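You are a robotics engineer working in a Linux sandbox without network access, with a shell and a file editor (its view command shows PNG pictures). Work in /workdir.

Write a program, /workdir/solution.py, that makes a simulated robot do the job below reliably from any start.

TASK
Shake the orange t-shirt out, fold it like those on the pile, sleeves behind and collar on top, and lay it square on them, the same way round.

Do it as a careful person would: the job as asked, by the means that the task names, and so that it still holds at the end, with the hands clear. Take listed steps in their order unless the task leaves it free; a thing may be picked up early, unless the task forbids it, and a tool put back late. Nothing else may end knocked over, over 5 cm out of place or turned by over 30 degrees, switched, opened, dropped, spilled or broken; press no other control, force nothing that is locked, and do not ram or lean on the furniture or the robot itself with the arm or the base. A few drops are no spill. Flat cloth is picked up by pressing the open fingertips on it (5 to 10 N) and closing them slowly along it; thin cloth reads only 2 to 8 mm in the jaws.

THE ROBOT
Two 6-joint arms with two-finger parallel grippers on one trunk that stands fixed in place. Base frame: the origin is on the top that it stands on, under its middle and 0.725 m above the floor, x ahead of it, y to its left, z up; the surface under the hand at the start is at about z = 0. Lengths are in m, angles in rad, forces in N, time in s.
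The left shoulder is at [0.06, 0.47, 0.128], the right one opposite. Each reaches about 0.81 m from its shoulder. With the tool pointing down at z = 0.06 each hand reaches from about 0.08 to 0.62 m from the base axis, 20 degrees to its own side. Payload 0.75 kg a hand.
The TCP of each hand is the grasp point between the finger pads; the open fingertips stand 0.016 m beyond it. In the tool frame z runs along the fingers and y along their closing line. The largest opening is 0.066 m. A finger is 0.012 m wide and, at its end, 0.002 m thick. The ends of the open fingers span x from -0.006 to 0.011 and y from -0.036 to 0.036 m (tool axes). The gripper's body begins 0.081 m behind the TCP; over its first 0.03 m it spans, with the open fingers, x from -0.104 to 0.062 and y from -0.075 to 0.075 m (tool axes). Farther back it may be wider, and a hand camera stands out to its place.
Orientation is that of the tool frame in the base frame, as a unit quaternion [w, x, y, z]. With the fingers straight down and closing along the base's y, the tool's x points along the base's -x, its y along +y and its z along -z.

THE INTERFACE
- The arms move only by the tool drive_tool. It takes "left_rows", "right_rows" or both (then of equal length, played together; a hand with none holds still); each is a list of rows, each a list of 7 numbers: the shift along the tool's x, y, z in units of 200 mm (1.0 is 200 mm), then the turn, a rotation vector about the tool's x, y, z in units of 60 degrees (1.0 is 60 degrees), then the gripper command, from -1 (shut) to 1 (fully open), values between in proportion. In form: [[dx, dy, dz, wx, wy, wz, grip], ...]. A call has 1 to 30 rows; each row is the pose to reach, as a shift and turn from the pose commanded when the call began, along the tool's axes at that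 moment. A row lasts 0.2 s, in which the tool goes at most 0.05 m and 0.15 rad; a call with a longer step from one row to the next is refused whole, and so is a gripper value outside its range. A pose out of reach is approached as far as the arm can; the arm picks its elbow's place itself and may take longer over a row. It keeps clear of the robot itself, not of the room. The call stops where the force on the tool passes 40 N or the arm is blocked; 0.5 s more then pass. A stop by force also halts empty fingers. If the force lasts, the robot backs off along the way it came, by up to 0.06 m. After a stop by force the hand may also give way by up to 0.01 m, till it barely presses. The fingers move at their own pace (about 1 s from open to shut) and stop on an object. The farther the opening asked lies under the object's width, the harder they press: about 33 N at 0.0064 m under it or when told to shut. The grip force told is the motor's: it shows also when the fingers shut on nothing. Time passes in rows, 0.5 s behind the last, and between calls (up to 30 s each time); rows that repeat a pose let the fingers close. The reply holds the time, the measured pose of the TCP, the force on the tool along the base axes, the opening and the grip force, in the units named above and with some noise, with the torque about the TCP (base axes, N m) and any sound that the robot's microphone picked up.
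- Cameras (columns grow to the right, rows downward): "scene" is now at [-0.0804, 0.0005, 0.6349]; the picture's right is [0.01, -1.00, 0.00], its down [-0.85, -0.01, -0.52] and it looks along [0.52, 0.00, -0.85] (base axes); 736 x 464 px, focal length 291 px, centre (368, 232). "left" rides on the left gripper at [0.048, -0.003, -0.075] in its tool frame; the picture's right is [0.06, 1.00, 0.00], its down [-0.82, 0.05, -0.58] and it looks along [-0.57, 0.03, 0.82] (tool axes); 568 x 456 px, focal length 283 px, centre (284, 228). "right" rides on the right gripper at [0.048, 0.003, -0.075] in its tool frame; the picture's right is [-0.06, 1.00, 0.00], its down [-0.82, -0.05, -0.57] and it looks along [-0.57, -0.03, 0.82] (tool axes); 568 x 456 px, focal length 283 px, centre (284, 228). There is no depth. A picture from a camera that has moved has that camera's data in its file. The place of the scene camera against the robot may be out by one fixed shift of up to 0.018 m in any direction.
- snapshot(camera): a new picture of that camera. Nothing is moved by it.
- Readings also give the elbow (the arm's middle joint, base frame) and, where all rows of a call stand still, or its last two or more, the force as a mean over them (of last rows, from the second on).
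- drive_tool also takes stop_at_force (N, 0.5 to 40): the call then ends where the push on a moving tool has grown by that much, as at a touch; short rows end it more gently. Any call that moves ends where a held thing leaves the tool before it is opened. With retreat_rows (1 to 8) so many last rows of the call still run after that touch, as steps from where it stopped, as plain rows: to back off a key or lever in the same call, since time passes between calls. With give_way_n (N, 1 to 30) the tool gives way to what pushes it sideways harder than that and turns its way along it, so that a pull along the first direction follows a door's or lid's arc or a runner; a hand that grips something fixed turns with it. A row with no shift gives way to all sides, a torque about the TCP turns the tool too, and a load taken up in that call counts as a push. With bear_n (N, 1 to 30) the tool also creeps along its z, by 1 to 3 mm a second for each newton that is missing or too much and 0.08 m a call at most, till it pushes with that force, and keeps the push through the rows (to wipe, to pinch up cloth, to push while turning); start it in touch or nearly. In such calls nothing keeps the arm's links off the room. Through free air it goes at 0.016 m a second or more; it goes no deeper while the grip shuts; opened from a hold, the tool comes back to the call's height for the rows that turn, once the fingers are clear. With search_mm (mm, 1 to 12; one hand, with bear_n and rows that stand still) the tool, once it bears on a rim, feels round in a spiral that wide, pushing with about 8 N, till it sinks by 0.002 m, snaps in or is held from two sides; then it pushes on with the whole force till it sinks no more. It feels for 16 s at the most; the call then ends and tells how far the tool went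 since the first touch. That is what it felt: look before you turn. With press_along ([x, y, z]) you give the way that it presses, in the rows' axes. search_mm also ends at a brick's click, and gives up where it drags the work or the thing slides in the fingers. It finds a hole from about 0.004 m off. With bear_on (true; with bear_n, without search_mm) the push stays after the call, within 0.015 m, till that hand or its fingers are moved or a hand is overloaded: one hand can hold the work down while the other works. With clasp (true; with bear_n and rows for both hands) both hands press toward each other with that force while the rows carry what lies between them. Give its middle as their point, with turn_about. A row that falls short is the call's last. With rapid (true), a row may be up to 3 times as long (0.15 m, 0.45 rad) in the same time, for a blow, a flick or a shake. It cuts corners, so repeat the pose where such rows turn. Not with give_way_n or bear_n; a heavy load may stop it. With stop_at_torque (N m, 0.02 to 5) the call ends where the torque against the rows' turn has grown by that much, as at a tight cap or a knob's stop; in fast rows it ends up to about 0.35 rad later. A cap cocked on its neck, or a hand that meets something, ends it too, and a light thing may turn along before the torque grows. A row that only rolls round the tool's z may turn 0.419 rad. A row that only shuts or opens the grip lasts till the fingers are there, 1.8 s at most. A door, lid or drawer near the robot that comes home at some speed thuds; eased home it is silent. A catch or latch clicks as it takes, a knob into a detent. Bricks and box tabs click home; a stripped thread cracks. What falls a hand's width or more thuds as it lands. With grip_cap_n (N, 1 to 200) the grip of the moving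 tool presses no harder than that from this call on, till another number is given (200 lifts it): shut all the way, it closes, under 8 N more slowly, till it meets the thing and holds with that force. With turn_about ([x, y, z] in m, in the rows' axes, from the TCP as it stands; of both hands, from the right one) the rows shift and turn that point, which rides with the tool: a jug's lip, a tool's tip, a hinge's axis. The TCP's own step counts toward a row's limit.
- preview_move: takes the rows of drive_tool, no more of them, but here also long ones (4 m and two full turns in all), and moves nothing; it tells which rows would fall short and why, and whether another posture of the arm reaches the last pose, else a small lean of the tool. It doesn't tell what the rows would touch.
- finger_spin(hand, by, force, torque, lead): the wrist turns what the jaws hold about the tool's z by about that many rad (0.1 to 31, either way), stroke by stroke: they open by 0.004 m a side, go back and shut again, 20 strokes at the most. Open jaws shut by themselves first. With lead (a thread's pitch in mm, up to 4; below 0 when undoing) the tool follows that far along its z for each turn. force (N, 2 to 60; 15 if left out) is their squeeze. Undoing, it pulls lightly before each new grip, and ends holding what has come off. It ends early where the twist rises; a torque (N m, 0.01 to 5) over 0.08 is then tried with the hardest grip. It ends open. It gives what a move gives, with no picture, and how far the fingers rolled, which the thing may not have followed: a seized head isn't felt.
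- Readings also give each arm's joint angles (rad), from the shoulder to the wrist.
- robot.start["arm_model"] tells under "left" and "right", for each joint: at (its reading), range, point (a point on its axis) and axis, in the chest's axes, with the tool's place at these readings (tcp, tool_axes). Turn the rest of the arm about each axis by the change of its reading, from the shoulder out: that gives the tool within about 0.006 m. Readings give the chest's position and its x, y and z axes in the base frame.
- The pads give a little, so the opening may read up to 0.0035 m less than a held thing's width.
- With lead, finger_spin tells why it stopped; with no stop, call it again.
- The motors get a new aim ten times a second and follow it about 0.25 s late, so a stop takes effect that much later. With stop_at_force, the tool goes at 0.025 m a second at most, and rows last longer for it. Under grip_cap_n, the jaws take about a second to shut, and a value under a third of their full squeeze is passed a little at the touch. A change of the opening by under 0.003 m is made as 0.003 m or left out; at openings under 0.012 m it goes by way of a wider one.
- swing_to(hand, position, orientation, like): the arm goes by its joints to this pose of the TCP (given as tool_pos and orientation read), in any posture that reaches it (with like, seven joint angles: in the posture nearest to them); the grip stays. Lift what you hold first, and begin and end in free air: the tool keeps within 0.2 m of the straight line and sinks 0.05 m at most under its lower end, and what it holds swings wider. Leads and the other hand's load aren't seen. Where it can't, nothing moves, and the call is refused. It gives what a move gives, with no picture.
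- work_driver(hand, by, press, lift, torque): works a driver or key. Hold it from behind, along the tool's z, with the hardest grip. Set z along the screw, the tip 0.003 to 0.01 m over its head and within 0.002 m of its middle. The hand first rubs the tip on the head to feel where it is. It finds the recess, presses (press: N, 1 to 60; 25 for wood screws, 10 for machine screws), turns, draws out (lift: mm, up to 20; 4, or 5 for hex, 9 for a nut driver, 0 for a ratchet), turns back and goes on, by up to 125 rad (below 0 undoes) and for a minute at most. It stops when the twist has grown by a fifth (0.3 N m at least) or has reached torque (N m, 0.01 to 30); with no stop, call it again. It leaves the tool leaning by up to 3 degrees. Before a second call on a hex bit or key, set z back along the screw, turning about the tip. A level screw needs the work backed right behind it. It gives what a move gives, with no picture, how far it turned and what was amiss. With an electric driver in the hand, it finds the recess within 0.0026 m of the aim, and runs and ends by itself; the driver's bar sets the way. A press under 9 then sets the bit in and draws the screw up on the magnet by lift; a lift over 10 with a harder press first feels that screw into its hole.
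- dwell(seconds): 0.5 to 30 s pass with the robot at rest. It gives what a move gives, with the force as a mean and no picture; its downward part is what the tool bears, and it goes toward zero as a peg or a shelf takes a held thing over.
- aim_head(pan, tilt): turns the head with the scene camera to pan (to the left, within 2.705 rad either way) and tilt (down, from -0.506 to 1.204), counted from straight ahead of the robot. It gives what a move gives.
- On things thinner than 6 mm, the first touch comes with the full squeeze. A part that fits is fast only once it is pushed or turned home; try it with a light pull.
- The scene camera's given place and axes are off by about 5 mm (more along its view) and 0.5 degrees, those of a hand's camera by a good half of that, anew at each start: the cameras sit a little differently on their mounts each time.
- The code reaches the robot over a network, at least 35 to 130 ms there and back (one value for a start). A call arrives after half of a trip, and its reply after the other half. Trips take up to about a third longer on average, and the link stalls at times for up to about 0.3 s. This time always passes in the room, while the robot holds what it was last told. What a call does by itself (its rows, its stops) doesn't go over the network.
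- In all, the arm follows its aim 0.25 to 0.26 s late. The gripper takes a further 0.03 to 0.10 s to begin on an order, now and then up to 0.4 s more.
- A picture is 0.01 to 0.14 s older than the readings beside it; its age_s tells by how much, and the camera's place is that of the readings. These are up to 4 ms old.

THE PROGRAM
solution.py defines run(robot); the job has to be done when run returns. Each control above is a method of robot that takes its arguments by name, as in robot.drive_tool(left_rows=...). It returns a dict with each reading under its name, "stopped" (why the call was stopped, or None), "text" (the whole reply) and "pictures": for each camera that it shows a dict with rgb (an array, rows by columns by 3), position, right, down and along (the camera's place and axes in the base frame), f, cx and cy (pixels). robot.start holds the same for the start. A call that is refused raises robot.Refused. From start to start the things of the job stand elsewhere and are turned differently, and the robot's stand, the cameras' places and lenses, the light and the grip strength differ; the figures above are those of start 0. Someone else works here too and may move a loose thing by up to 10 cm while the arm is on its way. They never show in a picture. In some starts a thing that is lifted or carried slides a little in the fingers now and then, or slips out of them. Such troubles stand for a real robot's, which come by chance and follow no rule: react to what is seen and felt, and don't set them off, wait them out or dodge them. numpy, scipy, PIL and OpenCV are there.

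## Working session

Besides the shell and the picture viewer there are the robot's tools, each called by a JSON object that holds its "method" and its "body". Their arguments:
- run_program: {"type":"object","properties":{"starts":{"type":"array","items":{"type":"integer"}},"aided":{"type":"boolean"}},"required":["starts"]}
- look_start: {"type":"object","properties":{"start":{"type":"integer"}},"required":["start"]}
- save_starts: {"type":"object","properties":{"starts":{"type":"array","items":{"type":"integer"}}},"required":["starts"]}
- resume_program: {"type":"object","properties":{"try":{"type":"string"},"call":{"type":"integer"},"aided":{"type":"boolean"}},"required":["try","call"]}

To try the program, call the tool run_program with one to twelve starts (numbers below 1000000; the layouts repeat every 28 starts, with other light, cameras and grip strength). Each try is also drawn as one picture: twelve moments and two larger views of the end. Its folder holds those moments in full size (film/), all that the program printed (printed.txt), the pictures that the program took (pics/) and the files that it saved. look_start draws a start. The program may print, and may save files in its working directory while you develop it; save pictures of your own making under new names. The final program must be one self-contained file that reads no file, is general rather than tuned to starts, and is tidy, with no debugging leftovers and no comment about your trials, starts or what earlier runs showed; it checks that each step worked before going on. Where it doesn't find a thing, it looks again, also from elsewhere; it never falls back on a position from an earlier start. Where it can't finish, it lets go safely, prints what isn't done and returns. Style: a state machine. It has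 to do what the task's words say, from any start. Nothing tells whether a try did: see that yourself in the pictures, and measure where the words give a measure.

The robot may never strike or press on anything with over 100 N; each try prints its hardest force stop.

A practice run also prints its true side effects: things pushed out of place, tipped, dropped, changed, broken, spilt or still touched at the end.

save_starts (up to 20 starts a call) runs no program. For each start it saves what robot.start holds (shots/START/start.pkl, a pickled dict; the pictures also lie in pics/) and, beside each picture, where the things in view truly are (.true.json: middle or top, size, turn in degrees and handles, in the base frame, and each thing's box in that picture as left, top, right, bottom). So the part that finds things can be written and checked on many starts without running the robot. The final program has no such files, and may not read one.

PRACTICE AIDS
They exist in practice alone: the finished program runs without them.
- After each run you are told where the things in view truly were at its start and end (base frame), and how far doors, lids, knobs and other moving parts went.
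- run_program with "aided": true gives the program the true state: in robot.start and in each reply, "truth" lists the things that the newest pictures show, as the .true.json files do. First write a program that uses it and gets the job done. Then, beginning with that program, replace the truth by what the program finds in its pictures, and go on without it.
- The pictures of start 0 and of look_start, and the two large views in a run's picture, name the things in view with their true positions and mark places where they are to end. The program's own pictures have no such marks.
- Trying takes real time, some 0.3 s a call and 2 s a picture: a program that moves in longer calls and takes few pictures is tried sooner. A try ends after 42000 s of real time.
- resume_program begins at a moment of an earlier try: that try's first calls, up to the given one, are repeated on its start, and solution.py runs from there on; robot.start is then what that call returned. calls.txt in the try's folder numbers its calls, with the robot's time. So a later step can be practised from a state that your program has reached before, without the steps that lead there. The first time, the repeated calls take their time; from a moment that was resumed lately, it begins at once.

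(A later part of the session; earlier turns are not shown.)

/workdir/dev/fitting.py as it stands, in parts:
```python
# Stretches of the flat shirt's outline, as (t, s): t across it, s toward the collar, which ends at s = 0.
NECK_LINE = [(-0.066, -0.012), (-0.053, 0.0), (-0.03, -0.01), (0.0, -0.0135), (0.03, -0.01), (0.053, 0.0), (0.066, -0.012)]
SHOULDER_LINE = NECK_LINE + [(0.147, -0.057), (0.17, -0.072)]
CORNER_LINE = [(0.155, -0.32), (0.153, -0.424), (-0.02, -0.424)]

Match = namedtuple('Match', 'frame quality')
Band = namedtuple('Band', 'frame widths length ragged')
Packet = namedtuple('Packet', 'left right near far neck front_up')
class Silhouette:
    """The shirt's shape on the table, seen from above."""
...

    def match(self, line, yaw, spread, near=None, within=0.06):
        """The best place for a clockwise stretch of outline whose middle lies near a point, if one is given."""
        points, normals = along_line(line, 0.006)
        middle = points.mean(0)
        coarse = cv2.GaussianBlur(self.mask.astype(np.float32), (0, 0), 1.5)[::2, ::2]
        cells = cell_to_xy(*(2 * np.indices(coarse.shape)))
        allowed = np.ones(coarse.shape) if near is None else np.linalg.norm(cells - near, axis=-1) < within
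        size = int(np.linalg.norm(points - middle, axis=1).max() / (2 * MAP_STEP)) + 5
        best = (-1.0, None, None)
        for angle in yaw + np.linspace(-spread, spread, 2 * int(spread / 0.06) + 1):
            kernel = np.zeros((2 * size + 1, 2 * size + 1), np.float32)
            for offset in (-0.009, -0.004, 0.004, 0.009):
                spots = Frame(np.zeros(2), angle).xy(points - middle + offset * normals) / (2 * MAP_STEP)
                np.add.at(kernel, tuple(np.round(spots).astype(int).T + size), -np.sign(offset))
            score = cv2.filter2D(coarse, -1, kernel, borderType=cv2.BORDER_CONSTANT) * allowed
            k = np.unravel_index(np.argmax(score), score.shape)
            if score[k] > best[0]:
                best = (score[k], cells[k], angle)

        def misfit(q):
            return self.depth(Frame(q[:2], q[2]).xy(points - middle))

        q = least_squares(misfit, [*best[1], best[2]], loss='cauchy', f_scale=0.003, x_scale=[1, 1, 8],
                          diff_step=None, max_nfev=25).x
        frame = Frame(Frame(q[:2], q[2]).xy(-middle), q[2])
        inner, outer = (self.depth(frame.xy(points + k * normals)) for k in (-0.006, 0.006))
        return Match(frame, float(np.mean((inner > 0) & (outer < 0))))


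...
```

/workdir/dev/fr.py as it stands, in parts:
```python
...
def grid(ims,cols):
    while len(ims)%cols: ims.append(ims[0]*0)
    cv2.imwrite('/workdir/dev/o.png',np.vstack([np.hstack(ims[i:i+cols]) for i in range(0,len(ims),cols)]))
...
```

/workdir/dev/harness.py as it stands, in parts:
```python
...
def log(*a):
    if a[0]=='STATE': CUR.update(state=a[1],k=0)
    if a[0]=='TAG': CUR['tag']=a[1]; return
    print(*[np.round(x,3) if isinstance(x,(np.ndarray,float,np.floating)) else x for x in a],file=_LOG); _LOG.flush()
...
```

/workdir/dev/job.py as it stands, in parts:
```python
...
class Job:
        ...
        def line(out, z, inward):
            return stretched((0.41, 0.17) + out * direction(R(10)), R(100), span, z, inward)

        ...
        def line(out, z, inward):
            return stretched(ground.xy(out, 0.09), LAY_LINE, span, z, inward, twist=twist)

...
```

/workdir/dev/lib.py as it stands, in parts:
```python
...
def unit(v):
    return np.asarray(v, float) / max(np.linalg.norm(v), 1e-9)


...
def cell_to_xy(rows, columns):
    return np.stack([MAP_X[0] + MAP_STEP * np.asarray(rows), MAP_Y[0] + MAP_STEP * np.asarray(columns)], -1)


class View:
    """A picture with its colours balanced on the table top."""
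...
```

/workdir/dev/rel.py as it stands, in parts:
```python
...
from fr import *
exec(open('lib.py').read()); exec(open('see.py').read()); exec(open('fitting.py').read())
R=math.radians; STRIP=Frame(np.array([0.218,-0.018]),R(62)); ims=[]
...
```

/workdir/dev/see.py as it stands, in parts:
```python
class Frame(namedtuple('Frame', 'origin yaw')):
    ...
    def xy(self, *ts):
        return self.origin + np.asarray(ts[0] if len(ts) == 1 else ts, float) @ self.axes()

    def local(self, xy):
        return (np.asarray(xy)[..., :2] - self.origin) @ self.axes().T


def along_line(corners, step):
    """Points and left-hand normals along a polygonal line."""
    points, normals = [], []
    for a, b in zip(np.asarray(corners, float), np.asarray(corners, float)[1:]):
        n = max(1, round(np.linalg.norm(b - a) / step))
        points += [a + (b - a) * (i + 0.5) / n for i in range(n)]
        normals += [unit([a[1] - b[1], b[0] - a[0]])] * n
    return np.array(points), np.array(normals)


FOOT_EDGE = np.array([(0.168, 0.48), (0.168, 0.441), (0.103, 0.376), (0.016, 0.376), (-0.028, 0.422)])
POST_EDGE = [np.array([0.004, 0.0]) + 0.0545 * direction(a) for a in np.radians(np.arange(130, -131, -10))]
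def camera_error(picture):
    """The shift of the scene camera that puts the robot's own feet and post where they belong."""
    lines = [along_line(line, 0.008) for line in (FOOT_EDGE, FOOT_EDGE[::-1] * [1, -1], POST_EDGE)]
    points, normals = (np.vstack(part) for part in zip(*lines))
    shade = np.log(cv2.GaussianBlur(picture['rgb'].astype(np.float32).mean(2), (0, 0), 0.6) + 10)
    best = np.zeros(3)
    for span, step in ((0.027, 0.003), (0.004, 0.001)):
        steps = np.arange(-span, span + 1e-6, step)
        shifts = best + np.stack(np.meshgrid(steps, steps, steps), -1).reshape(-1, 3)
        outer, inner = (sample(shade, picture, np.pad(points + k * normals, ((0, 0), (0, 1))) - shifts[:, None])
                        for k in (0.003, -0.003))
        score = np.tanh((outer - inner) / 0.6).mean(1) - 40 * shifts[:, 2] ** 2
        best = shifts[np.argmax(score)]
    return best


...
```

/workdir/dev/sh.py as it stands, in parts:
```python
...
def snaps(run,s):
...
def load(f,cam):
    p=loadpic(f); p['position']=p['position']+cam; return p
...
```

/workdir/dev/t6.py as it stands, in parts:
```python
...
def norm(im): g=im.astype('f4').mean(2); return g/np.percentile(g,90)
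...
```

View /workdir/dev/o.png

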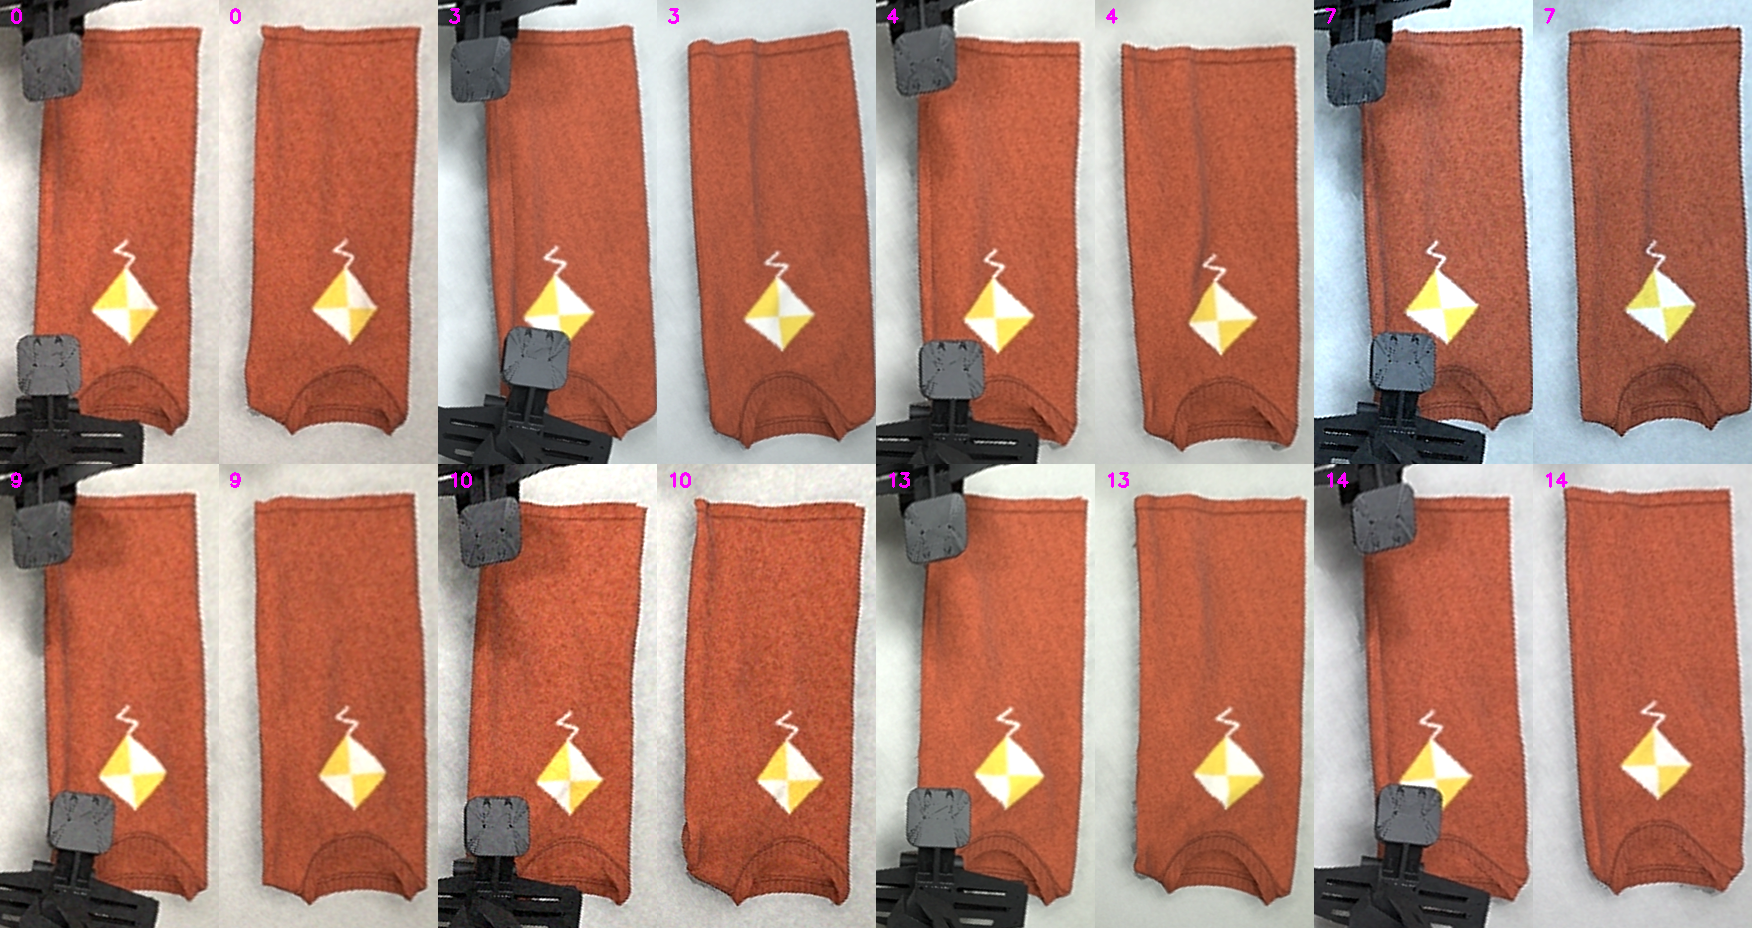

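```bash
cd /workdir/dev; grep LOOK ../runs/020_start23/log.txt | tr '\n' ' '; COLS=5 RES=0.0018 python3 sh.py 020 spread,take_sleeve,take_hem,take_shoulder,fold_sides 23; cp o.png o1.png; COLS=6 RES=0.0022 python3 sh.py 020 spread 3,4,7,9,10,14,27;  cp o.png o2.png
```

```text
LOOK survey LOOK pick_up LOOK find_tips LOOK find_tips1 LOOK find_tips2 LOOK find_tips3 LOOK hang2 LOOK spread LOOK take_sleeve LOOK hemheld LOOK take_hem LOOK take_hem1 LOOK hangA LOOK lay_by_diagonal LOOK hangA LOOK lay_by_diagonal LOOK take_shoulder LOOK trouble LOOK find_tips LOOK find_tips1 LOOK find_tips2 LOOK find_tips3 LOOK hang2 LOOK spread LOOK take_collar LOOK find_tips LOOK find_tips1 LOOK find_tips2 LOOK find_tips3 LOOK hang2 LOOK spread LOOK take_collar LOOK find_tips LOOK find_tips1 LOOK find_tips2 LOOK find_tips3 LOOK hang2 LOOK spread LOOK take_sleeve LOOK hemheld LOOK take_hem LOOK take_hem1 LOOK hangA LOOK lay_by_diagonal LOOK take_shoulder LOOK take_shoulder1 LOOK fold_sides LOOK fold_sides LOOK fold_sides LOOK trouble 
```

View /workdir/dev/o1.png

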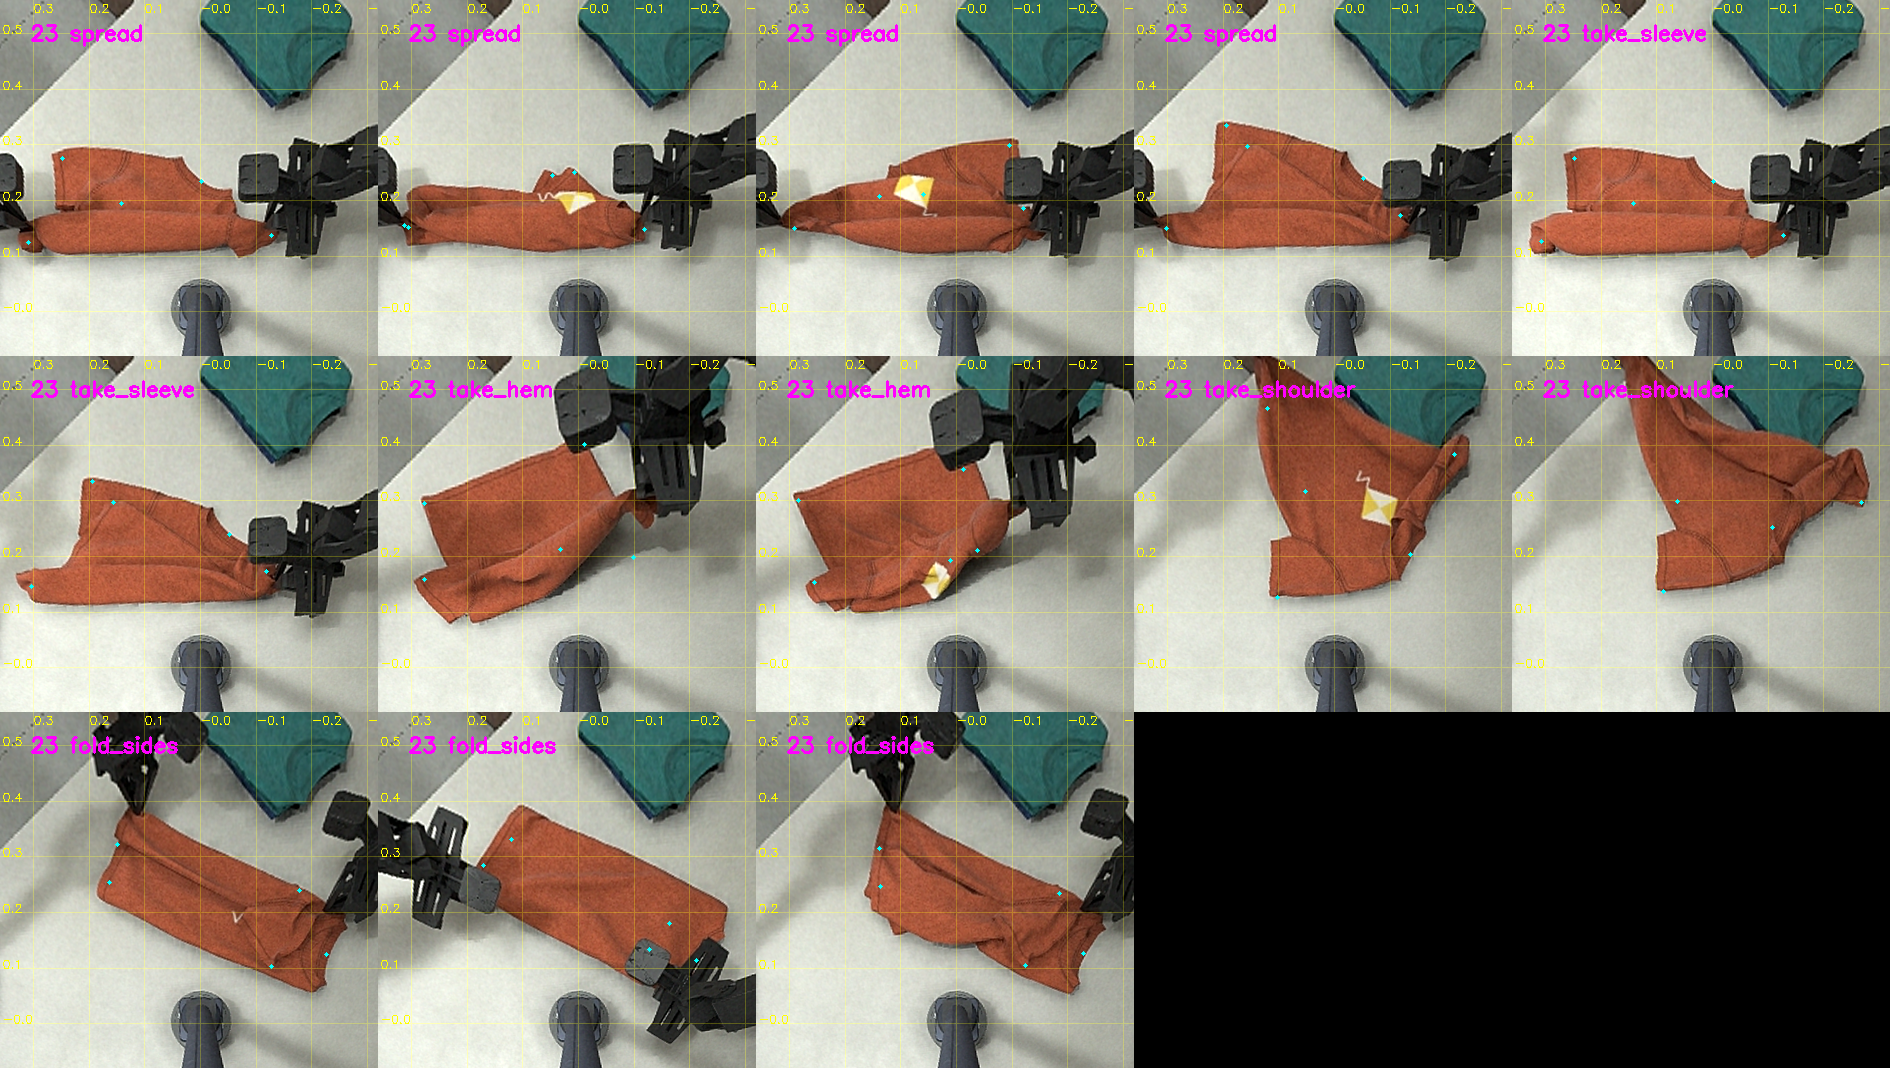

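View /workdir/dev/o2.png

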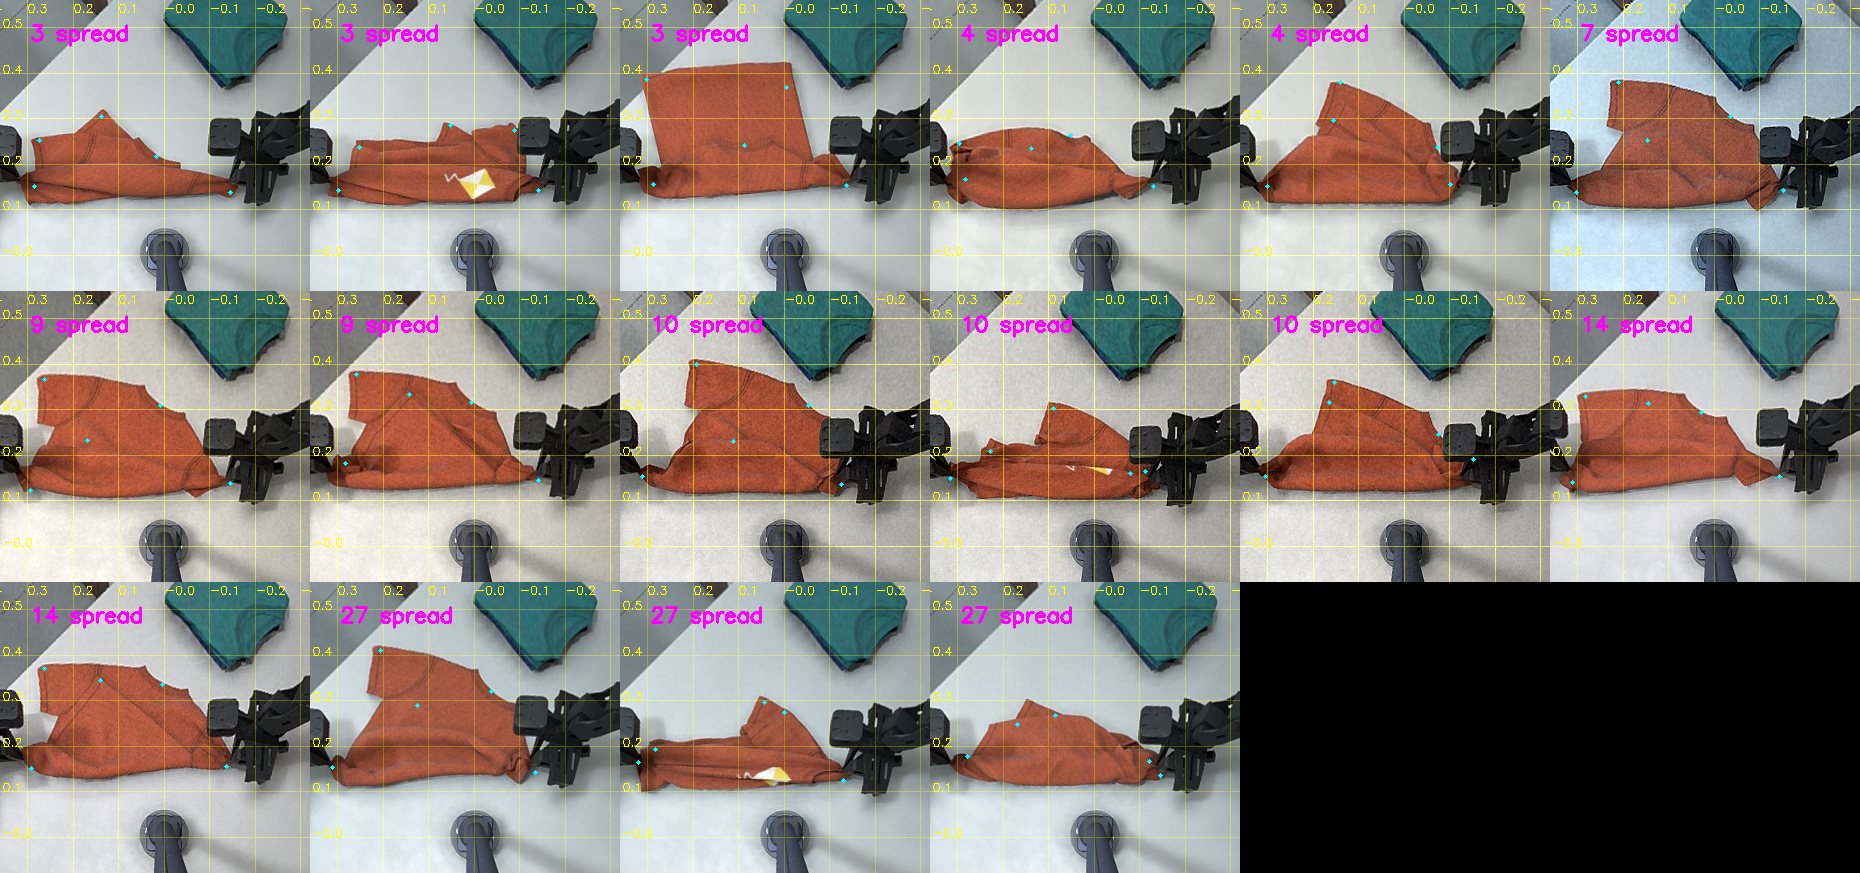

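```bash
cd /workdir/dev; cat div.py; python3 div.py 019;  python3 div.py 018; grep -A2 GAPS ../runs/020_start{4,14}/log.txt | cut -c1-220; python3 - <<'E'
import glob,cv2,numpy as np,re
ims=[]
for s in (0,3,7,13,22,24):
    d=f'/workdir/runs/020_start{s}'; L=open(d+'/log.txt').read()
    fs=sorted(glob.glob(d+'/pics/*_left.png')+glob.glob(d+'/pics/*_right.png'))
    n=[int(f.split('/')[-1][:3]) for f in fs]
    k=[i for i in range(len(fs)-1) if n[i+1]==n[i]+1][0]
    for f in fs[k:k+2]:
        im=cv2.resize(cv2.imread(f),None,fx=.7,fy=.7,interpolation=cv2.INTER_AREA); cv2.putText(im,f'{s} {f[-9:]}',(10,20),0,.6,(255,0,255),2); ims.append(im)
cv2.imwrite('o.png',np.vstack([np.hstack(ims[i:i+4]) for i in range(0,12,4)]))
E
```

```text
import pickle,numpy as np,math,sys,glob,re
exec(open('/workdir/dev/lib.py').read())
for run in sys.argv[1:]:
  rows=[]
  for s in sorted(int(d.split('start')[1]) for d in glob.glob(f'/workdir/runs/{run}_start*')):
    rec=pickle.load(open(f'/workdir/runs/{run}_start{s}/rec.pkl','rb')); txt=open(f'/workdir/runs/{run}_start{s}/log.txt').read()
    if 'hangP' not in txt: continue
    last={}
    for r in rec:
        last.update({a:b for a,b in r[3].items() if a!='truth'}); r[3].update(last)
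    k=max(i for i,r in enumerate(rec) if 'bear_n' in r[1]); k0=max(i for i,r in enumerate(rec[:k]) if r[0]=='snapshot' and r[1]['camera']=='scene')
    yaw=float(re.findall(r'STRIP \[.*?\] (\S+)',txt)[-1]); out=[]
    for i,r in list(enumerate(rec))[k0:]:
        if r[0]!='snapshot' or r[1]['camera']!='scene': continue
        q=rec[k][3] if i==k0 else r[3]
        if q['left_width']>.015: continue
        P={h:Pose.of(q[h+'_tool_pos'],Rotation.from_quat(np.roll(q[h+'_orientation'],-1)),0) for h in HANDS}
        T={h:q.p+TIP*q.rotation().apply(UP) for h,q in P.items()}; c=(T['left']+T['right'])/2
        a=math.radians(yaw if c[0]<.3 else 46); A=np.array([[math.sin(a),-math.cos(a),0],[math.cos(a),math.sin(a),0],[0,0,1]])
        o=[x for x in (r[3].get('truth') or []) if 'orange' in x['name']][0]; l=lambda p:1e3*A@(np.array(p)-(c[0],c[1],0))
        out.append((1e3*A@(T['right']-T['left']),l(o['neck']),(l(o['own_corners'][0])+l(o['own_corners'][1]))/2))
    d=[o[1][0]-o[2][0]-(out[0][1][0]-out[0][2][0]) for o in out[1:]]; m=[(o[1][0]+o[2][0]-out[0][1][0]-out[0][2][0])/2 for o in out[1:]]
    print(run,s,'pinch R-L',out[0][0].round(),'neck0',out[0][1][0].round(),'div',np.round(d),'common',np.round(m),'dz',[round(o[0][2]) for o in out[1:]],'ds',[round(o[0][1]) for o in out[1:]],'taut',[round(o[0][0]-out[0][0][0]) for o in out[1:]])
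019 0 pinch R-L [90.  2. -7.] neck0 19.0 div [  8.   1. -13.] common [ 0. 31. -3.] dz [8, 15, -9] ds [-7, -7, -5] taut [1, 1, 5]
019 2 pinch R-L [83. -0. -1.] neck0 14.0 div [24. 16. 32. 28.] common [ 5. 35. 14. -2.] dz [6, 11, -11, -6] ds [-7, 0, 2, -2] taut [7, 7, 6, 4]
019 3 pinch R-L [91.  1. -6.] neck0 -2.0 div [28. 35. 21.] common [28. 44.  9.] dz [11, 14, -15] ds [-8, -1, 0] taut [3, 8, 8]
019 5 pinch R-L [81.  0. -8.] neck0 15.0 div [ 9. 16.  7.] common [ -1.   6. -17.] dz [8, 16, -5] ds [-6, -9, 2] taut [8, 14, 11]
019 6 pinch R-L [90.  2. -6.] neck0 1.0 div [ -9. -13.  -4.] common [-9.  4.  5.] dz [2, 4, -7] ds [-9, -2, 0] taut [10, 16, 19]
019 8 pinch R-L [85. -0. -6.] neck0 16.0 div [19. 15.  5.] common [ 2. 19.  3.] dz [6, 17, -1] ds [-2, -4, -3] taut [6, 10, 13]
019 9 pinch R-L [93. -4. -5.] neck0 -9.0 div [16. -1. 18. 20.] common [11. 23. 12. -1.] dz [12, 21, -3, -12] ds [-3, 1, 2, 2] taut [6, 4, 9, -2]
018 12 pinch R-L [97.  6. -6.] neck0 -10.0 div [ -1.  -1. -20.] common [ 9. 23.  2.] dz [9, 15, -7] ds [-4, -7, -7] taut [3, 3, 7]
018 14 pinch R-L [92.  5. -8.] neck0 -23.0 div [30. 15. 17.  8.] common [25. 33. 19.  9.] dz [9, 0, -2, -1] ds [-3, -2, -1, -6] taut [-2, 2, 1, 0]
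018 15 pinch R-L [108.   4.  -1.] neck0 -5.0 div [10. -1. -5.] common [ 2. 11. -9.] dz [9, 4, -1] ds [-5, -9, -12] taut [1, 0, 5]
018 16 pinch R-L [95.  5. -3.] neck0 -7.0 div [ -1.  -2. -15.] common [16. 20. 16.] dz [13, 5, -3] ds [-5, -5, -1] taut [3, 3, 9]
018 17 pinch R-L [72.  5. -4.] neck0 -16.0 div [39. 37. 26.  9.] common [41. 48. 19.  1.] dz [9, 6, 1, -19] ds [-5, -7, -8, -17] taut [1, 1, 5, 0]
018 19 pinch R-L [102.   2.  -4.] neck0 -15.0 div [ -9. -21. -18.] common [-1. 13. -9.] dz [10, 8, -10] ds [-3, -5, -6] taut [2, 2, 6]
018 20 pinch R-L [60.  4. -4.] neck0 14.0 div [-33. -42. -64.] common [-29.   9. -22.] dz [8, 5, -6] ds [-5, -9, -6] taut [7, 8, 13]
018 21 pinch R-L [99.  4. -1.] neck0 -8.0 div [  6. -10. -12.  -4.] common [18. 34. 16. -6.] dz [12, 10, -2, -1] ds [-5, -8, -8, -18] taut [5, 2, 11, 2]
018 22 pinch R-L [82.  3. -0.] neck0 -11.0 div [-25. -37. -54. -66.] common [-7. 26.  4. -4.] dz [3, 8, -3, -30] ds [-5, -6, -12, -13] taut [6, 5, 10, 2]
018 23 pinch R-L [90.  4. -4.] neck0 -25.0 div [ 16. -24. -11.] common [25. 33. 24.] dz [16, 2, -8] ds [-6, -3, -6] taut [10, 10, 12]
../runs/020_start4/log.txt:GAPS [0.345 0.269 0.195 0.122 0.057 0.001]
../runs/020_start4/log.txt-TROUBLE no room for the hand
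../runs/020_start4/log.txt-LOOK trouble
--
../runs/020_start14/log.txt:GAPS [ 0.242  0.242  0.211  0.149  0.097  0.065  0.059 -0.004]
../runs/020_start14/log.txt-TROUBLE no room for the hand
../runs/020_start14/log.txt-LOOK trouble
--
../runs/020_start14/log.txt:GAPS [0.005 0.005 0.004 0.004 0.003 0.003 0.003]
../runs/020_start14/log.txt-TROUBLE no room for the hand
../runs/020_start14/log.txt-LOOK trouble
```

View /workdir/dev/o.png

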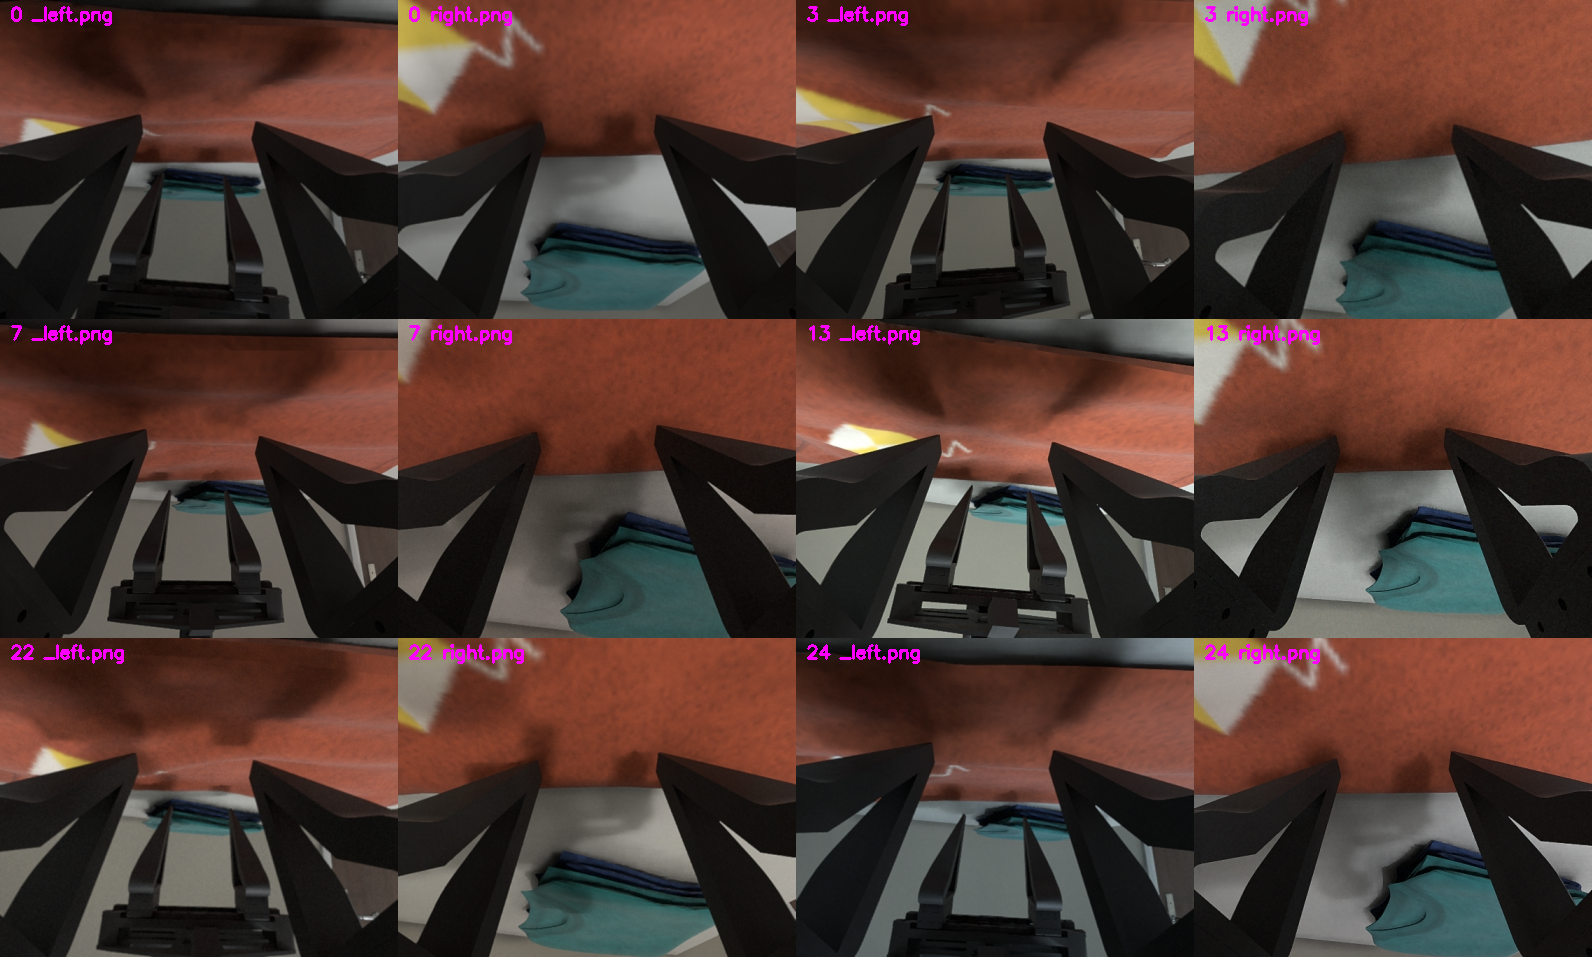

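```bash
cd /workdir/dev; cp job.py job_020.py; cp lib.py lib_020.py; cp fitting.py fitting_020.py; cp see.py see_020.py; cat > yk.py <<'E'
from fr import *
import pickle
log=lambda *a:None
exec(open('lib.py').read()); exec(open('see.py').read()); exec(open('fitting.py').read())
R=math.radians; D=[]
for run in ('017','018','019','020'):
  for s in sorted(int(d.split('start')[1]) for d in glob.glob(f'/workdir/runs/{run}_start*')):
    try: L,cam=snaps(run,s)
    except Exception as e: print(run,s,e); continue
    for t,f,T in L:
        if t in('take_shoulder','lay_by_diagonal'):
            o=[x for x in (T or []) if 'orange' in x['name']]
            D.append((run,s,t,f,cam,o[0] if o else None))
pickle.dump(D,open('yk.pkl','wb')); print(len(D))
im=np.full((700,900,3),255,'u1'); q=lambda ts:np.stack([(ts[:,0]+.12)*2000,(.04-ts[:,1])*2000],1).astype(int)
for run,s,t,f,cam,o in D:
    if t!='take_shoulder': continue
    sh=Silhouette(View(load(f,cam))); m=sh.match(SHOULDER_LINE,R(212),R(27),near=(0.165,-0.07),within=0.08)
    if m.quality<.95: continue
    c=max(cv2.findContours(sh.mask,cv2.RETR_EXTERNAL,cv2.CHAIN_APPROX_NONE)[0],key=len); e=m.frame.local(cell_to_xy(c[:,0,1],c[:,0,0]))
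    cv2.polylines(im,[q(e)],True,[int(x) for x in np.random.randint(0,200,3)],1)
for t in np.arange(-.1,.33,.02): cv2.putText(im,f'{t*100:.0f}',tuple(q(np.array([[t,.03]]))[0]),0,.4,(0,0,255)); cv2.line(im,*map(tuple,q(np.array([[t,.03],[t,-.3]]))),(220,220,220))
for s in np.arange(0,-.3,-.02): cv2.putText(im,f'{s*100:.0f}',tuple(q(np.array([[-.12,s]]))[0]),0,.4,(0,0,255)); cv2.line(im,*map(tuple,q(np.array([[-.1,s],[.33,s]]))),(220,220,220))
cv2.imwrite('o.png',im)
E
python3 yk.py
```

```text
96
```

View /workdir/dev/o.png

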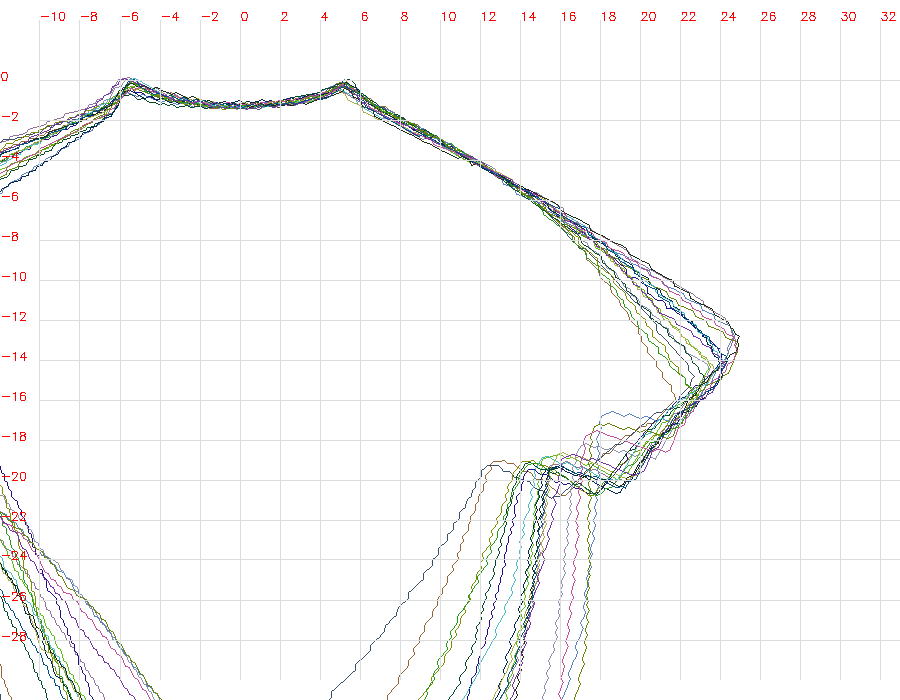

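```bash
cd /workdir/dev; python3 - <<'E'
s=open('see.py').read()
a=s.index('def along_line'); b=s.index('FOOT_EDGE')
s=s[:a]+'''def along_lines(lines, step):
    """Points and left-hand normals along polygonal lines."""
    points, normals = [], []
    for corners in map(np.array, lines):
        for a, b in zip(corners, corners[1:]):
            n = max(1, round(np.linalg.norm(b - a) / step))
            points += [a + (b - a) * (i + 0.5) / n for i in range(n)]
            normals += [unit([a[1] - b[1], b[0] - a[0]])] * n
    return np.array(points), np.array(normals)


'''+s[b:]
s=s.replace('''    lines = [along_line(line, 0.008) for line in (FOOT_EDGE, FOOT_EDGE[::-1] * [1, -1], POST_EDGE)]
    points, normals = (np.vstack(part) for part in zip(*lines))
''','''    points, normals = along_lines((FOOT_EDGE, FOOT_EDGE[::-1] * [1, -1], POST_EDGE), 0.008)
''')
open('see.py','w').write(s)
s=open('fitting.py').read()
a=s.index('NECK_LINE ='); b=s.index('Match =')
s=s[:a]+'''NECK_LINE = [(-0.066, -0.012), (-0.053, 0.0), (-0.03, -0.01), (0.0, -0.0135), (0.03, -0.01), (0.053, 0.0), (0.066, -0.012)]
SHOULDER_LINE = [(0.066, -0.014), (0.147, -0.057), (0.165, -0.071)]
CUFF_LINE = [(0.228, -0.156), (0.203, -0.188)]
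CORNER_LINE = [(0.155, -0.32), (0.153, -0.424), (-0.02, -0.424)]

'''+s[b:]
s=s.replace('''    def match(self, line, yaw, spread, near=None, within=0.06):
        """The best place for a clockwise stretch of outline whose middle lies near a point, if one is given."""
        points, normals = along_line(line, 0.006)''','''    def match(self, lines, yaw, spread, near, within):
        """The best place for clockwise stretches of outline whose middle lies near a point."""
        points, normals = along_lines(lines, 0.006)''')
s=s.replace("allowed = np.ones(coarse.shape) if near is None else np.linalg.norm","allowed = np.linalg.norm")
open('fitting.py','w').write(s)
E
cat > yk2.py <<'E'
from fr import *
import pickle
log=lambda *a:None
exec(open('lib.py').read()); exec(open('see.py').read()); exec(open('fitting.py').read())
R=math.radians; ims=[]; dd=[]
for run,s,t,f,cam,o in pickle.load(open('yk.pkl','rb')):
    p=load(f,cam); sh=Silhouette(View(p))
    m=sh.match([NECK_LINE,SHOULDER_LINE],R(212),R(27),(0.165,-0.07),0.08); n=sh.match([SHOULDER_LINE,CUFF_LINE],R(212),R(27),(0.15,0.05),0.08)
    H=(0.087,-0.025); d=m.frame.local(n.frame.xy(H))-H
    print(run,s,t[:6],f'{m.quality:.2f} {n.quality:.2f} yaw {math.degrees(m.frame.yaw):.0f} {math.degrees(n.frame.yaw):.0f}',(1e3*d).round(),'neck',(1e3*n.frame.local(o['neck'])).round() if o else '')
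    if m.quality>.95: dd.append(d)
    if t=='take_shoulder' and m.quality<.95 or t!='take_shoulder' and m.quality<.8 and run<'020':
        box=((0.06,0.36),(-0.24,0.22)); res=.0012; im=top(p,.004,*box,res); im=np.clip(im*(215/np.percentile(im,85)),0,255).astype('u1')
        q=lambda c:(int((box[1][1]-c[1])/res),int((box[0][1]-c[0])/res))
        for c in n.frame.xy(along_lines([SHOULDER_LINE,CUFF_LINE],.006)[0]): cv2.circle(im,q(c),1,(255,255,0),-1)
        cv2.circle(im,q(n.frame.xy(.087,-.052)),5,(0,255,0),1); cv2.putText(im,f'{run} {s} {m.quality:.2f} {n.quality:.2f}',(30,30),0,.6,(255,0,255),2); ims.append(im)
print(np.mean(dd,0),np.std(dd,0)); grid(ims,5)
E
python3 yk2.py | awk '{printf "%-75s%s", $0, (NR%2?" | ":"\n")}'
```

```text
017 0 lay_by 1.00 1.00 yaw 221 215 [-1.  5.] neck [  2. -25.]               | 017 1 lay_by 0.93 1.00 yaw 196 197 [-0. -0.] neck [-2. -6.]                
017 2 lay_by 0.93 0.96 yaw 231 227 [-9.  9.] neck [ 11. -22.]               | 017 3 lay_by 1.00 1.00 yaw 217 219 [-6.  3.] neck [ 8. -9.]                
017 4 lay_by 1.00 1.00 yaw 221 218 [-3.  5.] neck [ -1. -18.]               | 017 5 lay_by 1.00 1.00 yaw 213 213 [0. 0.] neck [ -0. -10.]                
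017 6 lay_by 1.00 1.00 yaw 211 209 [-1.  1.] neck [  1. -10.]               | 017 8 lay_by 1.00 1.00 yaw 216 216 [-3.  2.] neck [  3. -14.]              
017 9 lay_by 1.00 1.00 yaw 215 212 [-2.  4.] neck [  1. -17.]               | 017 10 lay_by 0.93 0.96 yaw 236 232 [-12.  11.] neck [ 12. -27.]           
017 11 lay_by 0.93 1.00 yaw 211 214 [-5.  1.] neck [ 3. -4.]                | 018 12 lay_by 1.00 1.00 yaw 220 218 [-2.  3.] neck [  3. -14.]             
018 13 lay_by 0.95 0.92 yaw 222 221 [-14.  10.] neck [ 18. -20.]            | 018 14 lay_by 1.00 1.00 yaw 226 224 [-3.  4.] neck [  5. -16.]             
018 15 lay_by 1.00 1.00 yaw 207 205 [ 5. -2.] neck [ -6. -10.]              | 018 16 lay_by 0.93 1.00 yaw 207 206 [ 2. -1.] neck [-4. -6.]               
018 17 lay_by 1.00 1.00 yaw 207 208 [ 3. -2.] neck [-2. -4.]                | 018 19 lay_by 1.00 1.00 yaw 217 214 [-0.  3.] neck [ -0. -17.]             
018 20 lay_by 0.72 0.69 yaw 220 213 [-1.  8.] neck [ -58. -104.]            | 018 21 lay_by 1.00 1.00 yaw 222 217 [-3.  5.] neck [  2. -20.]             
018 22 lay_by 1.00 1.00 yaw 205 205 [ 4. -2.] neck [-2. -7.]                | 018 23 lay_by 0.86 1.00 yaw 223 213 [4. 3.] neck [ -3. -28.]               
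019 0 lay_by 1.00 1.00 yaw 226 222 [-3.  5.] neck [  4. -21.]               | 019 0 take_s 1.00 1.00 yaw 223 220 [-4.  5.] neck [  6. -20.]              
019 1 lay_by 1.00 1.00 yaw 213 213 [ 1. -1.] neck [ 0. -6.]                 | 019 1 take_s 0.98 1.00 yaw 211 212 [-3.  1.] neck [ 1. -7.]                
019 2 lay_by 0.65 1.00 yaw 235 222 [10.  5.] neck [  6. -30.]               | 019 2 lay_by 0.88 1.00 yaw 230 224 [-1.  4.] neck [  3. -19.]              
019 2 take_s 1.00 1.00 yaw 221 219 [-3.  3.] neck [  3. -14.]               | 019 3 lay_by 1.00 1.00 yaw 211 208 [ 8. -2.] neck [ -7. -12.]              
019 3 take_s 1.00 1.00 yaw 209 207 [ 5. -1.] neck [ -6. -12.]               | 019 4 lay_by 0.72 0.96 yaw 223 214 [-5. 10.] neck [ 17. -51.]              
019 4 lay_by 0.77 1.00 yaw 215 213 [-20.  14.] neck [ 17. -53.]             | 019 4 lay_by 0.72 1.00 yaw 215 213 [-19.  14.] neck [ 18. -50.]            
019 5 lay_by 0.93 1.00 yaw 217 213 [2. 2.] neck [ -1. -16.]                 | 019 5 take_s 1.00 1.00 yaw 211 210 [-1.  1.] neck [ -1. -13.]              
019 6 lay_by 0.93 0.88 yaw 204 199 [-15.  13.] neck [ 15. -24.]             | 019 6 take_s 1.00 0.88 yaw 203 199 [-15.  12.] neck [ 16. -24.]            
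019 7 lay_by 0.79 0.92 yaw 219 242 [-92.  19.] neck [ 29. -57.]             | 019 7 take_s 0.81 0.96 yaw 217 240 [-88.  17.] neck [ 31. -60.]            
019 8 lay_by 0.84 1.00 yaw 232 225 [-0.  5.] neck [  4. -24.]               | 019 8 take_s 1.00 1.00 yaw 227 224 [-5.  6.] neck [  7. -22.]              
019 9 lay_by 1.00 1.00 yaw 222 218 [4. 1.] neck [ -4. -15.]                 | 019 9 take_s 1.00 1.00 yaw 220 217 [3. 1.] neck [ -3. -16.]                
019 10 lay_by 0.70 0.69 yaw 223 211 [20. -2.] neck [ -53. -110.]            | 019 10 lay_by 0.77 0.73 yaw 235 209 [ 63. -33.] neck [ -48. -111.]         
019 10 lay_by 0.72 0.73 yaw 239 208 [ 73. -45.] neck [ -48. -110.]          | 019 11 lay_by 1.00 1.00 yaw 221 215 [2. 3.] neck [  2. -19.]               
019 11 take_s 0.95 1.00 yaw 216 212 [0. 3.] neck [ -0. -17.]                | 020 0 lay_by 0.65 1.00 yaw 209 208 [-22.  14.] neck [  2. -34.]            
020 0 lay_by 0.91 1.00 yaw 210 208 [ 2. -0.] neck [ -2. -11.]               | 020 0 take_s 1.00 1.00 yaw 209 208 [ 3. -1.] neck [ -2. -10.]              
020 3 lay_by 0.72 1.00 yaw 231 220 [-4.  9.] neck [ 19. -47.]               | 020 3 lay_by 0.77 0.96 yaw 231 228 [-19.  14.] neck [ 19. -46.]            
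020 3 take_s 0.67 1.00 yaw 231 220 [6. 2.] neck [ 15. -33.]                 | 020 3 lay_by 1.00 0.92 yaw 204 201 [ 6. -2.] neck [ -6. -10.]              
020 3 take_s 1.00 0.92 yaw 203 201 [ 5. -1.] neck [-6. -9.]                 | 020 4 lay_by 1.00 1.00 yaw 219 215 [ 7. -1.] neck [ -7. -14.]              
020 4 take_s 1.00 1.00 yaw 218 212 [ 6. -0.] neck [ -8. -17.]               | 020 4 lay_by 0.65 0.85 yaw 230 253 [-122.   17.] neck [ 17. -56.]          
020 4 lay_by 0.84 0.88 yaw 235 244 [-50.  21.] neck [ 25. -54.]             | 020 4 take_s 0.81 0.96 yaw 228 232 [-39.  18.] neck [ 22. -54.]            
020 7 lay_by 1.00 1.00 yaw 216 213 [-1.  3.] neck [  2. -16.]               | 020 7 take_s 1.00 1.00 yaw 211 212 [-4.  2.] neck [  4. -11.]              
020 9 lay_by 0.88 1.00 yaw 206 207 [-1. -0.] neck [-4. -5.]                 | 020 9 take_s 0.95 1.00 yaw 206 207 [-0. -1.] neck [-5. -6.]                
020 9 lay_by 0.74 1.00 yaw 210 209 [-3.  2.] neck [  4. -15.]               | 020 9 lay_by 0.65 1.00 yaw 212 209 [-7.  7.] neck [ 12. -30.]              
020 9 take_s 0.67 1.00 yaw 212 209 [-5.  5.] neck [  8. -26.]               | 020 10 lay_by 0.72 1.00 yaw 217 214 [-13.   9.] neck [ 25. -43.]           
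020 10 lay_by 0.72 1.00 yaw 211 209 [-2.  3.] neck [  7. -26.]              | 020 10 take_s 0.72 1.00 yaw 211 209 [-2.  3.] neck [  4. -26.]             
020 10 lay_by 0.58 0.73 yaw 227 246 [-52.   6.] neck [-47. -20.]            | 020 10 lay_by 0.84 0.92 yaw 229 252 [-91.  16.] neck [ 27. -42.]           
020 10 take_s 0.88 0.92 yaw 233 237 [-27.  13.] neck [ 23. -44.]            | 020 13 lay_by 1.00 1.00 yaw 207 210 [-2. -1.] neck [ 2. -2.]               
020 13 take_s 1.00 1.00 yaw 207 210 [-1. -1.] neck [ 2. -2.]                | 020 14 lay_by 1.00 1.00 yaw 201 201 [ 4. -2.] neck [-6. -5.]               
020 14 take_s 1.00 1.00 yaw 200 201 [ 4. -3.] neck [-5. -3.]                | 020 14 lay_by 0.91 1.00 yaw 213 210 [ 8. -2.] neck [ 3. -8.]               
020 14 take_s 0.91 1.00 yaw 240 209 [ 84. -68.] neck [ 4. -3.]              | 020 22 lay_by 1.00 1.00 yaw 204 203 [ 4. -1.] neck [ -6. -11.]             
020 22 take_s 1.00 1.00 yaw 204 203 [ 3. -1.] neck [ -5. -11.]              | 020 23 lay_by 0.74 1.00 yaw 220 217 [-4.  5.] neck [  2. -24.]             
020 23 lay_by 0.84 1.00 yaw 205 224 [-100.   19.] neck [  8. -26.]          | 020 23 take_s 0.74 1.00 yaw 226 221 [-2.  5.] neck [  6. -25.]             
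020 23 lay_by 0.95 0.96 yaw 237 234 [-6.  7.] neck [ 18. -57.]              | 020 23 take_s 0.93 1.00 yaw 235 228 [-5.  9.] neck [ 22. -63.]             
020 24 lay_by 0.81 1.00 yaw 213 210 [2. 1.] neck [ -2. -15.]                | 020 24 take_s 1.00 1.00 yaw 209 209 [ 1. -1.] neck [-1. -8.]               
020 27 lay_by 0.74 1.00 yaw 214 213 [0. 0.] neck [ 7. -6.]                  | 020 27 lay_by 0.74 1.00 yaw 217 213 [-5.  6.] neck [ 17. -35.]             
020 27 take_s 0.74 1.00 yaw 216 213 [-2.  3.] neck [ 13. -26.]              | 020 27 lay_by 0.70 1.00 yaw 219 239 [-109.   16.] neck [-43.  19.]         
020 27 lay_by 0.70 1.00 yaw 216 235 [-127.   20.] neck [ 1. 29.]            | 020 27 take_s 0.77 0.73 yaw 217 226 [-36.   8.] neck [-82.  37.]           
[-0.00016134  0.00160029] [0.00470518 0.00326224]                           | 
```

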